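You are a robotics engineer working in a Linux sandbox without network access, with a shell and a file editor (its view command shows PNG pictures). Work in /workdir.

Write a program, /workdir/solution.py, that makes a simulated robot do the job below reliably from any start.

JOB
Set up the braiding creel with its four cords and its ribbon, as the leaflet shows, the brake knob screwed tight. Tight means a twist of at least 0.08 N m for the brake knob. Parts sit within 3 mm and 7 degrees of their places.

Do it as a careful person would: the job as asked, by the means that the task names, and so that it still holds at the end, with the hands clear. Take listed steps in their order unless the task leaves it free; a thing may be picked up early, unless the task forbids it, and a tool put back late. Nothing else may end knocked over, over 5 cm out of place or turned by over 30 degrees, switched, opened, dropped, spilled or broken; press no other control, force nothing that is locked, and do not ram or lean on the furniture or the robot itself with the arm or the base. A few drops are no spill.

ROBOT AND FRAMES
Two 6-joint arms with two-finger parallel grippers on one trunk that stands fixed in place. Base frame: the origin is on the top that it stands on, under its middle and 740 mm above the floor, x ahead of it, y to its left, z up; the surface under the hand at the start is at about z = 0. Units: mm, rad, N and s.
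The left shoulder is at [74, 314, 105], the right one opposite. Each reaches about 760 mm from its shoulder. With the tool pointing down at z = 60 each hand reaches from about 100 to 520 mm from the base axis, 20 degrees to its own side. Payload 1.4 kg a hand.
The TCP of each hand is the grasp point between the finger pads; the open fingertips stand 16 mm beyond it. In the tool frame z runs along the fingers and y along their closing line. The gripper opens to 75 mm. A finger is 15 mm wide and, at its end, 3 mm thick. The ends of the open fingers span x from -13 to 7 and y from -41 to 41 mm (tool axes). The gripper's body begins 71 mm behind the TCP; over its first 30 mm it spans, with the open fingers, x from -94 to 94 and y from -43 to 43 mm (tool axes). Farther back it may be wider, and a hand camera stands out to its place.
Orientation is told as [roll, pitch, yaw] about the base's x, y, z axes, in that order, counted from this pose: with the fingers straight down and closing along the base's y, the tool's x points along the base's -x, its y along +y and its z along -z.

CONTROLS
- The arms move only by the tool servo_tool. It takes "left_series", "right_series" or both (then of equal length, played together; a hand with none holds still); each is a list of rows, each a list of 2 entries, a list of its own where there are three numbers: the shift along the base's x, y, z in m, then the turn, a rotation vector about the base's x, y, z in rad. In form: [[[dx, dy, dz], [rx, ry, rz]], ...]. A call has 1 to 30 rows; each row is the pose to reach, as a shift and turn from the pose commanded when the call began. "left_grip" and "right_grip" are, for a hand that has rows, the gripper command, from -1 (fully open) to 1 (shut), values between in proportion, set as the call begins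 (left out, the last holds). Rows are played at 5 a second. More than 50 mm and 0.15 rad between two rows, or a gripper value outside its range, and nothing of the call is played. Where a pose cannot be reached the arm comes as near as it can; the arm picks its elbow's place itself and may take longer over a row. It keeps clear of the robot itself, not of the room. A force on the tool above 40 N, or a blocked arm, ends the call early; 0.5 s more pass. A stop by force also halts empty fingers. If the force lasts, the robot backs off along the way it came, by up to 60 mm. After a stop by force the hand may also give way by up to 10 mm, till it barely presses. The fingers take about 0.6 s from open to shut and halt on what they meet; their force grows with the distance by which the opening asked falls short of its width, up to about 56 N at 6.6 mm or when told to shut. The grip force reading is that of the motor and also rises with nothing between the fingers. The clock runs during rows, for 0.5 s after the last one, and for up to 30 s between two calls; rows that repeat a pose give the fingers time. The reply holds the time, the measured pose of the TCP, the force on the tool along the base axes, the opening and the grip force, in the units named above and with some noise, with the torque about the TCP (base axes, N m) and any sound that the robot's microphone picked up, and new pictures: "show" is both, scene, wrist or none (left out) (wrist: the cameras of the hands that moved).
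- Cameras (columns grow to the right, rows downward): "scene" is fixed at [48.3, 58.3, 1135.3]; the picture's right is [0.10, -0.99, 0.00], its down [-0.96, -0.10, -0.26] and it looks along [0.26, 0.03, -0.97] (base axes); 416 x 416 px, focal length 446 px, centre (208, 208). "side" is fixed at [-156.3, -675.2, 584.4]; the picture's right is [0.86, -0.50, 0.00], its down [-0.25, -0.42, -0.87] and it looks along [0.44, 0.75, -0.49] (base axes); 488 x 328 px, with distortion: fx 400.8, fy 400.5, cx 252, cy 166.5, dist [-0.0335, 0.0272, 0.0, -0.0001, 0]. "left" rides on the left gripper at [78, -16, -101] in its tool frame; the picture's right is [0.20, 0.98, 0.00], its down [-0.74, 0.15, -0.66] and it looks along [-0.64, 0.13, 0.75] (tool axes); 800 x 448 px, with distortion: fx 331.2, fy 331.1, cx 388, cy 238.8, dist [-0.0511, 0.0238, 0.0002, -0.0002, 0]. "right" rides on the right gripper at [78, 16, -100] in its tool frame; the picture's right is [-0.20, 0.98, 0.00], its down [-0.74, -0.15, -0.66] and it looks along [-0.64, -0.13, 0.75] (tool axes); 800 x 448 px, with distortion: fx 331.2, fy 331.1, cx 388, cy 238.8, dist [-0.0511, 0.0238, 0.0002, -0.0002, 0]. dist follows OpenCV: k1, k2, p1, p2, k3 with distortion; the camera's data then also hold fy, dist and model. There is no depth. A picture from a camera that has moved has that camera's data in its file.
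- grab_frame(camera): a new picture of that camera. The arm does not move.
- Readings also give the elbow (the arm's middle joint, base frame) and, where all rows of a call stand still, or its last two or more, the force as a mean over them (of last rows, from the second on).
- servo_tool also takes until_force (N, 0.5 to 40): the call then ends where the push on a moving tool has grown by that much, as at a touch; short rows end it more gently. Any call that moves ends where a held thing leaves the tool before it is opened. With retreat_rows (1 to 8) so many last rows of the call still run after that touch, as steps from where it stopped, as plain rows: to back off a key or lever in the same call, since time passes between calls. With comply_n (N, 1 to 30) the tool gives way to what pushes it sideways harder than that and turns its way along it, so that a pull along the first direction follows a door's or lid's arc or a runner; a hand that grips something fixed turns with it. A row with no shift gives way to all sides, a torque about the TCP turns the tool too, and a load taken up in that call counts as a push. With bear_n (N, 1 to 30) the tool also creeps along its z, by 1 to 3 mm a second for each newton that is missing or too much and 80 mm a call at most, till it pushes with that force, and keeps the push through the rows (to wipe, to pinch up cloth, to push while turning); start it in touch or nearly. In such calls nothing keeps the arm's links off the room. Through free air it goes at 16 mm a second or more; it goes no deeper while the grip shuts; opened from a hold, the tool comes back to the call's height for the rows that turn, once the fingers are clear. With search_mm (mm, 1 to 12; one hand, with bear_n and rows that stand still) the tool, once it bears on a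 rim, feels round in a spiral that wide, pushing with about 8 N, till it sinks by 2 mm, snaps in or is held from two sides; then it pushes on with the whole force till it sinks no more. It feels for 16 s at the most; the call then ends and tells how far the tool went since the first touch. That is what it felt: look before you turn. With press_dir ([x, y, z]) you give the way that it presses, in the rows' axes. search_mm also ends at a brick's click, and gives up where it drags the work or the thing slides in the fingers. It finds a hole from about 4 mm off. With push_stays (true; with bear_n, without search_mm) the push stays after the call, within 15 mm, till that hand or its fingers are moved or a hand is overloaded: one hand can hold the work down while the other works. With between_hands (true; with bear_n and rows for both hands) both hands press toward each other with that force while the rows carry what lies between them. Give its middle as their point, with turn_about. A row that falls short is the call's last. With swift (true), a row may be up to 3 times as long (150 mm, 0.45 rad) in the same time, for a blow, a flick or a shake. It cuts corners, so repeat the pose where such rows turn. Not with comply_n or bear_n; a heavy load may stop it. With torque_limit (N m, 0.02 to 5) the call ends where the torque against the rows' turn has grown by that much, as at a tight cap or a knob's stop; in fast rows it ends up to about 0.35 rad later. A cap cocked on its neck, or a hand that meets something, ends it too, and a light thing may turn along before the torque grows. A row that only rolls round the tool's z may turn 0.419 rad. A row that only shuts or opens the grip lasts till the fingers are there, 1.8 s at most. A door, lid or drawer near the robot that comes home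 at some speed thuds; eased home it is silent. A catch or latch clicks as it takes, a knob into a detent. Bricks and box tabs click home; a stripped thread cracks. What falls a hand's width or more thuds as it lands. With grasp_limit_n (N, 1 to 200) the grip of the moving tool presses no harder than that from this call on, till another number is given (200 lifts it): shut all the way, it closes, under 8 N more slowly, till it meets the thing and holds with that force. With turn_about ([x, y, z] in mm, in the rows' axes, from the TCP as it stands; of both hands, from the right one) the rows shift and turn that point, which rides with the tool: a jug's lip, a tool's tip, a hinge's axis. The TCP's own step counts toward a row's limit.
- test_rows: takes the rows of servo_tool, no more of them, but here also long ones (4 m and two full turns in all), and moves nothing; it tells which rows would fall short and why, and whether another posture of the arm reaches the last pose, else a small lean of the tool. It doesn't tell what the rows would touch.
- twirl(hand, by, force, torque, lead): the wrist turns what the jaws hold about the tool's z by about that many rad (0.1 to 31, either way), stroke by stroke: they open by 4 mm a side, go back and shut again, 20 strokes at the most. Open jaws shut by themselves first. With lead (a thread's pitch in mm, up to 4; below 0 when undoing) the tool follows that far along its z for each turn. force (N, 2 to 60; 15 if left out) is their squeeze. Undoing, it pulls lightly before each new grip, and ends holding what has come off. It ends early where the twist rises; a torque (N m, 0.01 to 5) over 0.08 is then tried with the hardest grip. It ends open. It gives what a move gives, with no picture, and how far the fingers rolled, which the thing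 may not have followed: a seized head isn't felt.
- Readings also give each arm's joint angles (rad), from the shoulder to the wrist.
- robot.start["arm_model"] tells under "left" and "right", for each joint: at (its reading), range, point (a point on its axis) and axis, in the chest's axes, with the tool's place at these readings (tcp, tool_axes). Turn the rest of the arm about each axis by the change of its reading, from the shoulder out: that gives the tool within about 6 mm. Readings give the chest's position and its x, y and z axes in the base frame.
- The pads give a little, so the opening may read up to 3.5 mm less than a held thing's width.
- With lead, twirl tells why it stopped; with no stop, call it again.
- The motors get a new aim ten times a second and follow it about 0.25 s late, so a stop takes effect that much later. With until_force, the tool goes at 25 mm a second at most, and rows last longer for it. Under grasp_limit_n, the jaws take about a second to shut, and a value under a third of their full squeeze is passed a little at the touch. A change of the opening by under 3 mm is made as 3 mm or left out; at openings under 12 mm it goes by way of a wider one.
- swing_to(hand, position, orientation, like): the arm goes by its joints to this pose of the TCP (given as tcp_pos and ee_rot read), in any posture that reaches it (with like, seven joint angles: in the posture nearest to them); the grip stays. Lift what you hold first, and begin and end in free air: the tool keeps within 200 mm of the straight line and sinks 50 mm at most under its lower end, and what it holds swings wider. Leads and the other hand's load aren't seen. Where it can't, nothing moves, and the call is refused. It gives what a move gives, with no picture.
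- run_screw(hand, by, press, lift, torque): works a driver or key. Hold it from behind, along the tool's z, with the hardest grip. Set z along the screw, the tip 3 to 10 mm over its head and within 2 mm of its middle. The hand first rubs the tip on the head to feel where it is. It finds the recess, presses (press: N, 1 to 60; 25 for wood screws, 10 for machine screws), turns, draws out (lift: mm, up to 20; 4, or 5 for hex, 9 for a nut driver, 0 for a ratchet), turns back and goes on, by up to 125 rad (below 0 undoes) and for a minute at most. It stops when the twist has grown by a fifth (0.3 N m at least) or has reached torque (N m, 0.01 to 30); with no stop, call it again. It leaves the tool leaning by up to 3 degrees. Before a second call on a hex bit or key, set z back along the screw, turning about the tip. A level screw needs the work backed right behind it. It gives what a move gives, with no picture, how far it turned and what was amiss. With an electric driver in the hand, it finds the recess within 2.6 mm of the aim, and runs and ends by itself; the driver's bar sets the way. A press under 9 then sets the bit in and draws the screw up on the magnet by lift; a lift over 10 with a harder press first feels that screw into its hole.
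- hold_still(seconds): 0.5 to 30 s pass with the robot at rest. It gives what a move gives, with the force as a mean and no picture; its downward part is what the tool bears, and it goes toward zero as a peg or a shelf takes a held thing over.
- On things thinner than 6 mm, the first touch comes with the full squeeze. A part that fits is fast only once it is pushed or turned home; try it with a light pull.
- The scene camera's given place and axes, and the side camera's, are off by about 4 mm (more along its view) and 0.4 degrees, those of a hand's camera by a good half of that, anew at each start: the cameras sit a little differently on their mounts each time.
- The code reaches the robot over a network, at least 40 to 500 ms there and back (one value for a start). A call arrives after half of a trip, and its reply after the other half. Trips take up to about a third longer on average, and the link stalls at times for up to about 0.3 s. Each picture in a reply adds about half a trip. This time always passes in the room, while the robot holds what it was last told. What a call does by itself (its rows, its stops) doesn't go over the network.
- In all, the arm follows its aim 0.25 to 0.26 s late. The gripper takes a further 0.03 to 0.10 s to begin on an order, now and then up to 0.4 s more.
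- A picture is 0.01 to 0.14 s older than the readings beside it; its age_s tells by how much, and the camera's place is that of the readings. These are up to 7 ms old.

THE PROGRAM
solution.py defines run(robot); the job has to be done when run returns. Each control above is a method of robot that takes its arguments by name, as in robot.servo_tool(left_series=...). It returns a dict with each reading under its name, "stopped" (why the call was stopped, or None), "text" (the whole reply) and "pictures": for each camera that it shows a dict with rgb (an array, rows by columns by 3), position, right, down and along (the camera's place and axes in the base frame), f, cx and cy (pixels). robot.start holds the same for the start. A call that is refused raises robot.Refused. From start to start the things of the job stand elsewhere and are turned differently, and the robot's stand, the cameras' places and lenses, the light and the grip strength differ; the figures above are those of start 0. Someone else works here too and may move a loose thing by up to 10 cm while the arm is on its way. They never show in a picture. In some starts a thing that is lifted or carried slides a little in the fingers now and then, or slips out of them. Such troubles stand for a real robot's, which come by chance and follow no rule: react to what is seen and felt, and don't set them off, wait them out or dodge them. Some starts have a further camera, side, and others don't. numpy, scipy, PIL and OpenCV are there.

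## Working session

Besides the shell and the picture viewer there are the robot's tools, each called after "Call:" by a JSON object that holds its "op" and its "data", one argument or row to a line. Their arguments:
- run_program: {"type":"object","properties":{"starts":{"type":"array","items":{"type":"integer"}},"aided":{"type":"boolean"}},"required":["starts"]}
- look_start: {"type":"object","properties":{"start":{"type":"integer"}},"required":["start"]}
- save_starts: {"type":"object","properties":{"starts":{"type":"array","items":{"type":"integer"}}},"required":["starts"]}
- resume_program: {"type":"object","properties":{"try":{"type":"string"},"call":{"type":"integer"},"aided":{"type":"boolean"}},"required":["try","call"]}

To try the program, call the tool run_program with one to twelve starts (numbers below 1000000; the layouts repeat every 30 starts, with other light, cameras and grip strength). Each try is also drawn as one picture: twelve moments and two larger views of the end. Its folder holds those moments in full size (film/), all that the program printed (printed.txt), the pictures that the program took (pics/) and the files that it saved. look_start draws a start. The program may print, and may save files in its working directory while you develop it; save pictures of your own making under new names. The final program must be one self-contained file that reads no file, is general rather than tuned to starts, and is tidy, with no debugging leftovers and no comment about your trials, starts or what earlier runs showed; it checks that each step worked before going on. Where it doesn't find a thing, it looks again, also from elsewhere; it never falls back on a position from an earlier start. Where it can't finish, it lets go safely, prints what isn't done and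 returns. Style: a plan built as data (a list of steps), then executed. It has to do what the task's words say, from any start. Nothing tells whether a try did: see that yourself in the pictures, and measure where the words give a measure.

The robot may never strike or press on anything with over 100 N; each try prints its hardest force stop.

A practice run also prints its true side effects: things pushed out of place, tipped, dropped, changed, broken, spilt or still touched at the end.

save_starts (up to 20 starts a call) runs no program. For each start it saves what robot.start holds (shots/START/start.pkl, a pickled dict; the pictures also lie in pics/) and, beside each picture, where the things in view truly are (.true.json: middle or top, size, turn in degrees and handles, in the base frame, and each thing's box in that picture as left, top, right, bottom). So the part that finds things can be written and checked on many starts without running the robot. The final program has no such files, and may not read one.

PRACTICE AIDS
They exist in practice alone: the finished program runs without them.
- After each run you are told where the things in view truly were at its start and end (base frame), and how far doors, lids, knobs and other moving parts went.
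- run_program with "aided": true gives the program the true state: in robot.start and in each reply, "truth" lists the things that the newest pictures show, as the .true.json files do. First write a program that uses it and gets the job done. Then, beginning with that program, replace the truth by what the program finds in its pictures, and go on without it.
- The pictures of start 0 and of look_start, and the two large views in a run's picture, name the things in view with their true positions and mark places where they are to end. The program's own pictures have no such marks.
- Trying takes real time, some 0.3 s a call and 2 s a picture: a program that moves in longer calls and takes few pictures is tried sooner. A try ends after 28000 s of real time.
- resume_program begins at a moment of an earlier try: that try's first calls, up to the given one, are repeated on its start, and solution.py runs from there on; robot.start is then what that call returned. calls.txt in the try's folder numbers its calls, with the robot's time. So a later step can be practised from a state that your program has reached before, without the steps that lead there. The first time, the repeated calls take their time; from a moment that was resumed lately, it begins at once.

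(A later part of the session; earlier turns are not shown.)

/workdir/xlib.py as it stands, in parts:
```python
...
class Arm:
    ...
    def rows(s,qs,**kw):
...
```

```bash
cd /workdir && cat > t70.py <<'EOF'
import glob,re,numpy as np,collections
num=lambda s:np.array([float(x) for x in re.findall(r'-?\d+\.?\d*(?:e-?\d+)?',s)])
F=collections.defaultdict(list)
for d in sorted(glob.glob('runs/04[2-46-9]*')+glob.glob('runs/05*')):
    try: L=open(d+'/dev.txt').read().split('\n')
    except: continue
    for i,l in enumerate(L):
        if l.startswith('=== entered') and ' miss ' in L[i-1] and 'knob' not in l:
            kind=re.search(r'#\d+ (\D+) calls',l).group(1); rows=[]
            for m in L[i-1:i+40]:
                if ' grip ' in m or 'TROUBLE' in m: break
                if ' miss ' in m: rows.append(num(m))
            F[kind].append(rows[0][3]); calls=int(re.search(r'calls (\d+)',l).group(1))
            if [r for r in rows if r[3]>6.5 and kind!='spindle'] or calls>(13 if kind=='comb' else 11): print(d[5:],l.split()[2],kind,'calls',calls,'first',rows[0][1:4],[int(r[-1]) for r in rows])
for k,v in F.items(): print(k,len(v),np.percentile(v,[0,10,50,90,97,100]).round(1))
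EOF
python t70.py | cut -c1-170
```

```text
042_start135 #280 spindle calls 21 first [ 0.9 -0.6  0.5] [24, 17, 17, 16]
044_start171 #401 cord bobbin calls 9 first [-0.1 -0.3 -0.6] [91, 79, 74, 60, 59, 59]
044_start173 #612 cord bobbin calls 9 first [-2.4  1.9  0.4] [92, 89, 89]
044_start186 #272 spindle calls 15 first [-0.1  0.2  2.8] [26, 19, 16, 15, 15]
046_start183 #299 spindle calls 15 first [ 0.5  0.6 -0.6] [23, 19, 16, 16]
046_start193 #740 comb calls 10 first [4.  0.2 1.2] [40, 38]
048_start428 #59 ribbon bobbin calls 15 first [ 0.3 -1.  -0.8] [103, 92, 82, 72]
048_start428 #279 spindle calls 21 first [ 0.8 -1.5  1.3] [25, 16, 16]
048_start428 #358 spindle calls 39 first [ 0.4 -0.1  0. ] [24, 16, 16]
049_start429 #112 brake disc calls 21 first [ 0.   0.3 -0.2] [103, 92, 92]
049_start429 #271 spindle calls 21 first [ 0.9 -1.   1.5] [25, 15, 16]
049_start429 #378 cord bobbin calls 9 first [ 0.6 -1.6  2.5] [94, 93, 92, 92, 90, 90, 88, 88, 86, 86, 84, 85, 82, 82, 75, 77, 75, 74]
049_start430 #293 spindle calls 27 first [ 1.3 -0.5  0.8] [24, 16, 14, 14]
049_start432 #267 spindle calls 15 first [-0.5 -0.1  0.7] [24, 17, 16]
ribbon bobbin 26 [-3.2 -1.5 -0.2  1.7  2.1  2.3]
brake disc 26 [-2.7 -1.5 -0.2  1.   1.2  1.3]
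spindle 107 [-3.7 -1.   0.5  1.6  2.3  2.9]
cord bobbin 102 [-2.4 -1.4  0.   1.5  2.1  2.5]
comb 23 [-1.9 -0.4  0.9  2.1  2.2  2.3]
```

```bash
cd /workdir && ls src && wc -l src/* && cat build.sh && ls runs | tail -5
```

```text
a_head.py
b_shapes.py
c_models.py
d_view.py
e_search.py
f_arm.py
g_bench.py
h_plan.py
i_work.py
   87 src/a_head.py
  137 src/b_shapes.py
  146 src/c_models.py
  193 src/d_view.py
  204 src/e_search.py
  251 src/f_arm.py
  126 src/g_bench.py
  280 src/h_plan.py
  407 src/i_work.py
 1831 total
#!/bin/bash
# build.sh            -> final program;  build.sh dev [extra.py ...] -> with logging tail
cd /workdir
if [ -z "$1" ]; then cat src/*.py > solution.py; else shift; cat src/*.py "$@" devtail.py > solution.py; fi
python -c "compile(open('solution.py').read(),'s','exec')" && wc -l solution.py
049_start430
049_start431
049_start432
049_start433
049_start454
```

```bash
cd /workdir && cat src/a_head.py src/b_*.py
```

```text
"""Sets up the braiding creel as its leaflet shows.

The arms' readings are a few degrees off, so every fine move is guided by the hand's camera:
edge models of the creel, of the parts and of the fingers are fitted to its pictures.
Lengths are in mm, angles in rad, poses are 4 x 4 matrices in the creel's frame:
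its origin is on the table under the middle of the base, x runs along the base, z up.
"""
from collections import Counter
from contextlib import suppress
from copy import copy
from dataclasses import dataclass, replace
from functools import cache
from itertools import accumulate, product

import cv2
import numpy as np
from scipy.spatial import ConvexHull
from scipy.spatial.transform import Rotation

X, Y, Z = np.eye(3)
TOOL_DOWN = np.diag([-1.0, 1.0, -1.0])


class Trouble(Exception):
    """A step did not work out."""


class Stop(Trouble):
    """The robot ended a move early."""


# ---------------------------------------------------------------- poses

def unit(v):
    return v / np.maximum(np.linalg.norm(v, axis=-1, keepdims=True), 1e-9)


def cross(a, b):
    return a[..., [1, 2, 0]] * b[..., [2, 0, 1]] - a[..., [2, 0, 1]] * b[..., [1, 2, 0]]


def turn(rotvec):
    return cv2.Rodrigues(np.asarray(rotvec, float))[0]


def turn_of(R):
    return Rotation.from_matrix(R).as_rotvec()


def pose(p=(0, 0, 0), R=np.eye(3)):
    T = np.eye(4)
    T[:3, :3], T[:3, 3] = R, p
    return T


def inverse(T):
    return pose(-T[:3, 3] @ T[:3, :3], T[:3, :3].T)


def apply(T, points):
    return np.asarray(points) @ T[:3, :3].T + T[:3, 3]


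def nudged(T, twist):
    """T shifted by twist[:3] and turned about its own origin by twist[3:]."""
    return pose(T[:3, 3] + twist[:3], turn(twist[3:]) @ T[:3, :3])


def gap(T, T0):
    """The twist that nudges T0 to T."""
    return np.r_[T[:3, 3] - T0[:3, 3], turn_of(T[:3, :3] @ T0[:3, :3].T)]


def raised(T, height):
    return pose(height * Z) @ T


def stride(T, T0):
    """The size of a move in mm, a turn counting as its arc at 200 mm."""
    return np.linalg.norm(gap(T, T0) * np.repeat([1, 200], 3))


def leaning(heading, tilt):
    """A tool that points down, its fingers leant by tilt toward the heading."""
    return turn(heading * Z) @ turn(-tilt * Y) @ TOOL_DOWN


# ---------------------------------------------------------------- shapes

def stitches(a, b):
    """Points a millimetre apart from a to b, each followed by the line's direction."""
    n = max(int(np.linalg.norm(b - a)), 1)
    return np.c_[a + np.outer((np.arange(n) + 0.5) / n, b - a), np.tile(unit(b - a), (n, 1))]


class Shape:
    """Convex solids (for hiding and clearance) and the edges that show in a picture."""

    def __init__(self, swell=-0.2):
        self.solids, self.walls, self.creases, self.swell = [], [], np.zeros((0, 6)), swell
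        self.low, self.high = np.full(3, np.inf), np.full(3, -np.inf)
        self.middle, self.reach = np.zeros(3), 0.0

    def enclose(self, corners):
        self.low, self.high = np.minimum(self.low, corners.min(axis=0)), np.maximum(self.high, corners.max(axis=0))
        self.middle, self.reach = (self.low + self.high) / 2, np.linalg.norm(self.high - self.low) / 2
        return self

    def hull(self, corners):
        corners = np.array(corners, float)
        self.solids.append((np.unique(ConvexHull(corners).equations.round(5), axis=0), None))
        return self.enclose(corners)

    def block(self, xs, ys, zs):
        return self.hull([(x, y, z) for x in xs for y in ys for z in zs])

    def line(self, *points):
        points = np.array(points, float)
        self.creases = np.vstack([self.creases, *map(stitches, points[:-1], points[1:])])
        return self

    def frame(self, xs, ys, z):
        (x0, x1), (y0, y1) = xs, ys
        return self.line((x0, y0, z), (x1, y0, z), (x1, y1, z), (x0, y1, z), (x0, y0, z))

    def ring(self, radius, z, at=(0, 0)):
        a = np.linspace(0, 2 * np.pi, int(2 * np.pi * radius), endpoint=False)
        c, s = np.cos(a), np.sin(a)
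        ring = np.c_[at[0] + radius * c, at[1] + radius * s, z + 0 * a, -s, c, 0 * a]
        self.creases = np.vstack([self.creases, ring])
        return self

    def drum(self, radius, z0, z1, at=(0, 0), rims=(0, 1), wall=True):
        self.solids.append((np.array([(0, 0, 1, -z1), (0, 0, -1, z0)], float), (np.array(at), radius)))
        self.enclose(np.array([(at[0] - radius, at[1] - radius, z0), (at[0] + radius, at[1] + radius, z1)]))
        if wall:
            self.walls.append((np.array(at, float), radius, z0, z1))
        for end in rims:
            self.ring(radius, (z0, z1)[end], at)
        return self

    def edges(self, eye, angle):
        """Points along the edges, about that angle apart as seen from the eye, and their tangents."""
        edges = [self.creases]
        for at, radius, z0, z1 in self.walls:
            dx, dy = eye[:2] - at
            half = np.arccos(min(radius / np.hypot(dx, dy), 1))
            for a in np.arctan2(dy, dx) + np.array([-half, half]):
                xy = at + radius * np.array([np.cos(a), np.sin(a)])
                edges.append(stitches(np.r_[xy, z0], np.r_[xy, z1]))
        edges = np.vstack(edges)
        share = np.minimum(1 / (angle * np.linalg.norm(edges[:, :3] - eye, axis=1)), 1)
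        edges = edges[np.diff(np.floor(np.cumsum(share)), prepend=0) > 0]
        return edges[:, :3], edges[:, 3:]

    def hides(self, points, eye, swell):
        """Which points lie behind the solids, these being swollen by that much."""
        rays, hidden = unit(eye - points), np.zeros(len(points), bool)
        near = np.linalg.norm(cross(points - self.middle, rays), axis=1) < self.reach + swell + 1
        if not near.any():
            return hidden
        p, d = points[near], rays[near]
        far = np.linalg.norm(eye - p, axis=1)
        for planes, round_ in self.solids:
            rate = d @ planes[:, :3].T + 1e-9
            t = (swell - p @ planes[:, :3].T - planes[:, 3]) / rate
            enter = np.where(rate < 0, t, 0).max(axis=1)
            leave = np.where(rate > 0, t, far[:, None]).min(axis=1)
            if round_:
                o, a = p[:, :2] - round_[0], (d[:, :2] ** 2).sum(axis=1) + 1e-9
                b = (o * d[:, :2]).sum(axis=1)
                root = np.sqrt(np.maximum(b * b - a * ((o * o).sum(axis=1) - (round_[1] + swell) ** 2), 0))
                enter, leave = np.maximum(enter, (-b - root) / a), np.minimum(leave, (root - b) / a)
            hidden[near] |= leave > enter + 0.01
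        return hidden

    def distance(self, points):
        """The distance of each point from the solids (a little short near corners)."""
        least = np.full(len(points), np.inf)
        for planes, round_ in self.solids:
            out = (points @ planes[:, :3].T + planes[:, 3]).max(axis=1)
            if round_:
                side = np.linalg.norm(points[:, :2] - round_[0], axis=1) - round_[1]
                out = np.where((out > 0) & (side > 0), np.hypot(out, side), np.maximum(out, side))
            least = np.minimum(least, out)
        return least


class Body:
    """A shape at a pose."""

    def __init__(self, shape, T):
        self.shape, self.T = shape, T

    @property
    def p(self):
        return self.T[:3, 3]

    @property
    def axis(self):
        return self.T[:3, 2]

    @property
    def middle(self):
        return apply(self.T, self.shape.middle)

    def hides(self, points, eye, swell):
        back = inverse(self.T)
        return self.shape.hides(apply(back, points), apply(back, eye), swell)

    def distance(self, points):
        return self.shape.distance(apply(inverse(self.T), points))


def clearance(points, bodies, enough=30.0):
    """The least distance from the points to the bodies, as far as it is under enough."""
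    for body in bodies:
        local = apply(inverse(body.T), points)
        local = local[((local > body.shape.low - enough) & (local < body.shape.high + enough)).all(axis=1)]
        if len(local):
            enough = min(enough, body.shape.distance(local).min())
    return enough
```

```bash
cd /workdir && cat src/c_models.py src/d_view.py
```

```text
# ---------------------------------------------------------------- the creel, its parts and the hand

BOARD_TOP, RACK_TOP, HOLDER_TOP, PLATE_TOP, RAIL_TOP = 9.0, 25.3, 22.9, 33.0, 47.0
BOARD, BLUE = ((-160, 160), (-500, 380)), ((-156.5, 156.5), (-496.3, 376.3))
PLATE, RAIL = ((-139.6, 139.6), (-69.7, 69.7)), ((-61.3, 61.3), (-62.6, -41.4))
RACK, HOLDER = ((20.4, 131), (119.7, 220.4)), ((58.5, 81.7), (-398.7, -271.3))
RACK_HOLES = [(x, y) for x in (40, 110) for y in (140, 200)]
HOLES = [(112, -12), (66, 40), (-66, 40), (-112, -12)]
POST, SLOT = (0, 15), (0, -52)
COMB_STORE = pose((*np.mean(HOLDER, axis=1), BOARD_TOP), turn(np.pi / 2 * Z))


def board_shape():
    """The work board with the spindles' rack and the comb's holder on it."""
    shape = Shape().block(*BOARD, (-20, BOARD_TOP)).frame(*BLUE, BOARD_TOP)
    for sides, top in ((RACK, RACK_TOP), (HOLDER, HOLDER_TOP)):
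        shape.block(*sides, (BOARD_TOP, top)).frame(*sides, top)
    shape.frame(*HOLDER, BOARD_TOP + 0.3)
    for at in RACK_HOLES:
        shape.ring(5.4, RACK_TOP, at)
    return shape


def base_shape():
    """The creel's base: a plate with four holes, a slotted rail and a post with a stud."""
    shape = Shape().block(*PLATE, (BOARD_TOP, PLATE_TOP)).frame(*PLATE, PLATE_TOP)
    for at in HOLES:
        shape.ring(5.3, PLATE_TOP, at)
    shape.block(*RAIL, (PLATE_TOP, RAIL_TOP)).frame(*RAIL, RAIL_TOP)
    shape.frame((-55.2, 55.2), (SLOT[1] - 5.8, SLOT[1] + 5.8), RAIL_TOP)
    shape.drum(11.6, PLATE_TOP, 65, POST, rims=(0,)).drum(17.8, 72, 72.8, POST, rims=(1,), wall=False)
    return shape.drum(4, 73, 111.7, POST, rims=(1,))


def fixtures():
    return [Body(shape, np.eye(4)) for shape in (board_shape(), base_shape())]


def leaflet_shape():
    """The leaflet, which leans back from its foot, and the room behind it."""
    shape = Shape().hull([(x, y, z) for y in (-210, 210) for x, z in ((0, 0), (0, 5), (150, 262), (190, 0))])
    return shape.line((150, -210, 262), (0, -210, 5), (0, 210, 5), (150, 210, 262))


def comb_shape():
    faces, end = (-3.8, 3.8), 54.8
    shape = Shape().block((-end, end), faces, (0, 35)).frame((-end, end), faces, 0.2)
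    for side, y in product((-1, 1), faces):
        shape.line((side * end, y, 0.2), (side * end, y, 35), (side * end, 0, 35))
    for tooth in ((7.8, 20.5), (25.5, 37.7), (43, end)):
        for xs in np.outer((-1, 1), tooth):
            shape.block(xs, faces, (35, 53.8)).frame(xs, faces, 53.8)
            for x, y in product(xs, faces):
                shape.line((x, y, 35), (x, y, 53.8))
    return shape


def turned(*drums, bore=None):
    """A round part: each drum is its radius, its two heights, the rims that show and whether its wall does."""
    shape = Shape()
    for radius, z0, z1, rims, wall in drums:
        shape.drum(radius, z0, z1, rims=rims, wall=wall)
    return shape.ring(bore, shape.high[2]) if bore else shape


@dataclass(eq=False)
class Kind:
    name: str
    count: int
    shape: Shape
    pinches: tuple      # where it may be pinched, the best first: x, z and its width there
    tint: tuple         # lightness, red over green and green over blue, as logarithms, beside the board's
    rests: tuple        # how it may lie other than upright: its tilt in degrees and the height of its middle

    @property
    def reversible(self):
        return self in (RIBBON, DISC, BOBBIN)


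RIBBON = Kind("ribbon bobbin", 1, turned((27.9, 0.3, 1, (1,), False), (25.6, 1, 17, (), True),
                                         (27.9, 17, 17.8, (1,), False), bore=4.8),
              ((0, 8, 56),), (-0.5, 1.35, 0.2), ((20, 16), (50, 27), (90, 28)))
DISC = Kind("brake disc", 1, turned((18.8, 1.1, 10.2, (0, 1), True), bore=4.8),
            ((0, 6, 38),), (-1.1, 0.15, 0.14), ((20, 11), (50, 18), (90, 19)))
KNOB = Kind("brake knob", 1, turned((10.8, 0.2, 7, (0,), True), (15.7, 7, 19, (0,), True),
                                    (13.9, 19, 20.7, (1,), False)),
            ((0, 13, 32), (0, 9, 32)), (-0.1, 0.3, 1.0), ((25, 14), (55, 15), (90, 16), (155, 15), (180, 10.5)))
SPINDLE = Kind("spindle", 4, turned((4.9, 1.5, 16, (0,), True), (11.9, 16, 25.6, (0, 1), True),
                                    (4.9, 25.6, 82.4, (0,), True), (3.9, 82.4, 83.6, (1,), False)),
               ((0, 62, 10), (0, 53, 10), (0, 20, 24), (0, 3, 10)), (0.15, 0.28, 0.45), ((63, 23), (98, 10)))
BOBBIN = Kind("cord bobbin", 4, turned((22, 0.1, 3.3, (0, 1), False), (21.2, 3.3, 45.6, (), True),
                                       (22, 45.6, 49.4, (0, 1), False), bore=6.2),
              ((0, 33, 44),), (0.15, 0.22, 0.35), ((20, 30), (90, 22)))
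COMB = Kind("comb", 1, comb_shape(), ((-31, 28, 8), (0, 28, 8)), (0.15, 0.18, 0.25), ())
KINDS = (COMB, RIBBON, KNOB, DISC, BOBBIN, SPINDLE)


class Part(Body):
    def __init__(self, kind, T):
        super().__init__(kind.shape, T)
        self.kind, self.seat, self.flat = kind, None, True


PINCH = np.array([-2.0, 0, 8])      # the middle of the fingertips' pads in the tool frame
FINGER = np.array([(15, -9, 2.5), (-12, -26, 7.5), (-42, -50, 20), (-62, -94, 26), (-72, -94, 26)])  # z, back, thick
MOUNTS = {side: pose((78.2, -16.2 * sign, -101.3), Rotation.from_matrix(
    [[0.203 * sign, -0.739, -0.643], [0.979, 0.153 * sign, 0.133 * sign], [0, -0.657, 0.754]]).as_matrix())
    for side, sign in (("left", 1), ("right", -1))}


@cache
def hand_shape(width):
    """The fingers at that opening and the gripper's body, in the tool frame."""
    shape = Shape(swell=2.5).block((-94, 6), (-50, 50), (-85, -60))
    for side in (-1, 1):
        for ends in zip(FINGER, FINGER[1:]):
            shape.hull([(x, side * (width / 2 + y), z)
                        for z, back, thick in ends for x in (back, 6.5) for y in (0, thick)])
    return shape


@cache
def hand_points(width):
    """Points all over the fingers, the gripper's body, its motor and its camera."""
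    points = []
    for z in np.arange(15, -62, -6.0):
        back, thick = (np.interp(-z, -FINGER[:, 0], FINGER[:, column]) for column in (1, 2))
        points += [(x, side * (width / 2 + y), z) for x in np.linspace(back, 7, int(3 - back / 10))
                   for y in (0, thick) for side in (-1, 1)]
    points += product(np.linspace(-94, 7, 9), np.linspace(-50, 50, 9), [-60])
    points += product((-94, -44, 7), (-50, 0, 50), [-90])
    points += product((-78, -44, -10), (-32, 0, 32), (-130, -170, -210))
    points += product((70, 86, 102), (-36, -18, 0, 18, 36), (-88, -125))
    points += product((25, 40, 55), (-16, 0, 16), [-115])
    return np.array(points, float)


def finger_edges(width):
    shape = Shape()
    for side in (-1, 1):
        for line in ([(6.4, 2.4, 14.1), (7.9, 5.4, -9.2)], [(7.9, 5.4, -12.2), (8.7, 20.2, -50)],
                     [(6.4, 2.4, 14.1), (6.4, 0, 14.1), (-5.5, 0, 14.4), (-25.5, 0, -12), (-40.3, 0, -35)]):
            shape.line(*[(x, side * (width / 2 + y), z) for x, y, z in line])
    return shape


# ---------------------------------------------------------------- pictures and edge fitting

def blurred(image, sigma):
    return cv2.GaussianBlur(image, (0, 0), sigma)


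def sample(image, uv):
    """Bilinear lookup of an array of pixel positions."""
    flat = np.asarray(uv, np.float32).reshape(-1, 2)
    padded = np.pad(flat, ((0, 512 - len(flat) % 512), (0, 0))).reshape(-1, 512, 2)
    got = cv2.remap(image, padded, None, cv2.INTER_LINEAR, borderMode=cv2.BORDER_CONSTANT)
    return got.reshape(-1, *image.shape[2:])[:len(flat)].reshape(*uv.shape[:-1], *image.shape[2:])


class View:
    """A picture with its camera's pose T, and the hand that rides with that camera."""

    def __init__(self, picture):
        axes = np.array([picture["right"], picture["down"], picture["along"]]).T
        self.T = pose(picture["position"], Rotation.from_matrix(axes).as_matrix())
        self.focal = np.array([picture["f"], picture.get("fy", picture["f"])])
        self.centre = np.array([picture["cx"], picture["cy"]]) - 0.5
        self.dist = np.array(picture.get("dist", np.zeros(5)), float)
        self.size = np.array(picture["rgb"].shape[1::-1])
        self.riders, self.placed = [], False
        self.rgb = rgb = blurred(picture["rgb"].astype(np.float32), 0.8)
        r, g, b = cv2.split(rgb)
        colours = cv2.merge([(r + g + b) / 3, r - b, g - (r + b) / 2])
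        self.slopes = np.dstack([cv2.Sobel(colours, -1, *d, scale=1 / 8) for d in ((1, 0), (0, 1))])
        self.slopes /= blurred(rgb.max(axis=2), 4)[..., None] + 25
        r, g, b = cv2.split(np.log(rgb + 10))
        self.tints = cv2.merge([(r + g + b) / 3, r - g, g - b])

    @property
    def p(self):
        return self.T[:3, 3]

    def project(self, points):
        v = (points - self.p) @ self.T[:3, :3]
        xy = np.clip(v[..., :2] / np.maximum(v[..., 2:], 1), -3, 3)
        x, y = xy[..., :1], xy[..., 1:]
        k1, k2, p1, p2, k3 = self.dist
        r2 = x * x + y * y
        bent = xy * (1 + r2 * (k1 + r2 * (k2 + r2 * k3)) + 2 * p1 * y + 2 * p2 * x) + r2 * [p2, p1]
        return bent * self.focal + self.centre

    def rays(self, uv):
        """The directions of these pixels in the camera's frame."""
        xy = cv2.undistortPoints(((uv - self.centre) / self.focal)[:, None], np.eye(3), self.dist)[:, 0]
        return unit(np.c_[xy, np.ones(len(xy))])

    def inside(self, uv, border=3):
        return ((uv > border) & (uv < self.size - 1 - border)).all(axis=-1)

    def sees(self, points, others, own=None):
        """Which points are in the picture and behind none of the bodies, nor behind the hand."""
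        seen = self.inside(self.project(points))
        covers = [(b, -0.2 if b is own else b.shape.swell) for b in others]
        covers += [(Body(shape, self.T @ T), shape.swell) for shape, T in self.riders]
        for body, swell in covers:
            if seen.any():
                seen[seen] = ~body.hides(points[seen], self.p, swell)
        return seen

    def outline(self, body, others=(), pixels=4.0):
        """The body's visible edge points, their pixels and the edges' normals in the picture."""
        points, tangents = body.shape.edges(apply(inverse(body.T), self.p), pixels / self.focal[0])
        points, tangents = apply(body.T, points), tangents @ body.T[:3, :3].T
        seen = self.sees(points, [body] + [b for b in others if b is not body], body)
        points, uv = points[seen], self.project(points[seen])
        along = unit(self.project(points + 0.2 * tangents[seen]) - uv)
        return points, uv, along[:, ::-1] * [1, -1]

    def strength(self, uv, normals):
        """How strongly the colour changes across the normals rather than along the edges."""
        g = sample(self.slopes, uv)
        nx, ny = normals[..., :1], normals[..., 1:]
        across = np.linalg.norm(g[..., :3] * nx + g[..., 3:] * ny, axis=-1)
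        along = np.linalg.norm(g[..., :3] * ny - g[..., 3:] * nx, axis=-1)
        return np.maximum(across - 0.7 * along, 0)

    def crossings(self, uv, normals, span):
        """The edges met within span pixels along each normal: their offsets and weights."""
        steps = np.arange(-span, span + 0.1, 0.5)
        s = self.strength(uv[:, None] + steps[:, None] * normals[:, None], normals[:, None])
        left, mid, right = s[:, :-2], s[:, 1:-1], s[:, 2:]
        offsets = steps[1:-1] + 0.25 * (right - left) / np.maximum(2 * mid - left - right, 1e-6)
        weights = np.where((mid > left) & (mid >= right), mid ** 2 / (mid ** 2 + 0.03 ** 2), 0)
        weights *= np.sqrt(mid / (mid.max(axis=1, keepdims=True) + 1e-6))
        best = np.argsort(-weights, axis=1)[:, :5]
        return np.take_along_axis(offsets, best, 1), np.take_along_axis(weights, best, 1)

    def support(self, bodies, others):
        """How many of the bodies' visible edge points the picture bears out, and how many there are."""
        borne = count = 0
        for body in bodies:
            _, uv, normals = self.outline(body, others)
            if len(uv):
                offsets, weights = self.crossings(uv, normals, 3)
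                borne, count = borne + (weights * (np.abs(offsets) < 1.5)).max(axis=1).sum(), count + len(uv)
        return np.array([borne, count])

    def share(self, body, others):
        """The share of a body's visible edges that the picture bears out."""
        borne, count = self.support([body], others)
        return borne / (count + 5)


def firmness(mm, rad):
    """The information matrix of a pose that is known to these standard deviations."""
    return np.diag(1 / np.r_[np.broadcast_to(mm, 3), np.broadcast_to(rad, 3)] ** 2)


def fit(pairs, free, others=(), blurs=(6, 3, 1.5, 0.8), guesses=()):
    """Moves the free views and bodies until the edges of each (view, body) pair lie on the picture's.

    free maps each of them to the firmness of its present pose; guesses may pair some of them
    with another pose to search from. Returns their covariances.
    """
    slot = {m: slice(6 * i, 6 * i + 6) for i, m in enumerate(free)}
    start = {m: m.T for m in free}
    prior = np.zeros((6 * len(free),) * 2)
    for m in free:
        prior[slot[m], slot[m]] = free[m]
    for m, T in guesses:
        m.T = T
    normal = prior
    for blur in blurs:
        rows, offsets, weights = [], [], []
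        for view, body in pairs:
            points, uv, normals = view.outline(body, others)
            if len(points) == 0:
                continue
            pull = np.stack([((view.project(points + 0.1 * e) - uv) * normals).sum(axis=1) / 0.1
                             for e in (X, Y, Z)], axis=1)
            row = np.zeros((len(points), len(prior)))
            for m, sign in ((body, 1), (view, -1)):
                if m in free:
                    row[:, slot[m]] = sign * np.c_[pull, cross(points - m.p, pull)]
            found = view.crossings(uv, normals, np.ceil(2.5 * blur + 1))
            rows.append(row), offsets.append(found[0]), weights.append(found[1])
        if not rows:
            break
        rows, offsets, weights = np.vstack(rows), np.vstack(offsets), np.vstack(weights)
        moved = np.concatenate([gap(m.T, start[m]) for m in free])
        step = np.zeros(len(prior))
        for _ in range(8):
            like = weights * np.exp(-0.5 * ((offsets - (rows @ step)[:, None]) / blur) ** 2)
            like /= (like.sum(axis=1, keepdims=True) + 0.15) * (blur + 0.4) ** 2
            normal = prior + rows.T @ (rows * like.sum(axis=1)[:, None])
            step = np.linalg.solve(normal, rows.T @ (like * offsets).sum(axis=1) - prior @ moved)
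        for m in free:
            m.T = nudged(m.T, step[slot[m]])
    spread = np.linalg.inv(normal)
    return {m: spread[slot[m], slot[m]] for m in free}


def match_board(view, spread, seed=0):
    """The camera pose, within that covariance of the view's, that best explains the board's blue."""
    eye, cell, origin = view.p, 4.0, (100, 165)
    face = np.zeros((300, 200), np.float32)

    def paint(xs, ys, heights, value):
        corners = np.array([(x, y, z) for x in xs for y in ys for z in heights], float)
        flat = eye[:2] + (corners - eye)[:, :2] * ((BOARD_TOP - eye[2]) / (corners[:, 2:] - eye[2]))
        cv2.fillConvexPoly(face, cv2.convexHull((flat / cell + origin).round().astype(np.int32)), value)

    paint(*BLUE, [BOARD_TOP], 1)
    paint(*PLATE, [BOARD_TOP, PLATE_TOP], 0)
    paint(*RACK, [BOARD_TOP, RACK_TOP], 0)
    step = view.size[0] // 80
    uv = np.mgrid[4:view.size[0] - 4:step, 4:view.size[1] - 4:step].reshape(2, -1).T.astype(float)
    rays = view.rays(uv)
    clear = view.sees(apply(view.T, 160 * rays), [])
    rays = rays[clear].astype(np.float32)
    blue = -sample(cv2.blur(view.tints, (step, step)), uv[clear])[:, 1:].sum(axis=1)
    blue = np.tanh((blue - np.mean(np.percentile(blue, (25, 93)))) / 0.2)
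    root, rng = np.linalg.cholesky(spread), np.random.default_rng(seed)
    mean, scatter = np.zeros(6), 2 * np.eye(6)
    for blur in np.geomspace(8, 1.2, 18):
        pattern = blurred(face, blur) - blurred(face, 8 + 2 * blur)
        draws = rng.multivariate_normal(mean, scatter, 200)
        cameras = np.array([nudged(view.T, root @ d) for d in draws], np.float32)
        ways, eyes = rays @ cameras[:, :3, :3].transpose(0, 2, 1), cameras[:, None, :3, 3]
        hits = eyes[..., :2] + ways[..., :2] * (BOARD_TOP - eyes[..., 2:]) / np.minimum(ways[..., 2:], -1e-3)
        expected = sample(pattern, hits / cell + origin)
        scores = (expected * blue).sum(axis=1) / (np.linalg.norm(expected, axis=1) + 1)
        best = draws[np.argsort(0.002 * scores.max() * (draws ** 2).sum(axis=1) - scores)[:25]]
        scatter = 0.3 * scatter + 0.7 * (best - mean).T @ (best - mean) / len(best)
        mean = best.mean(axis=0)
    return nudged(view.T, root @ mean)
```

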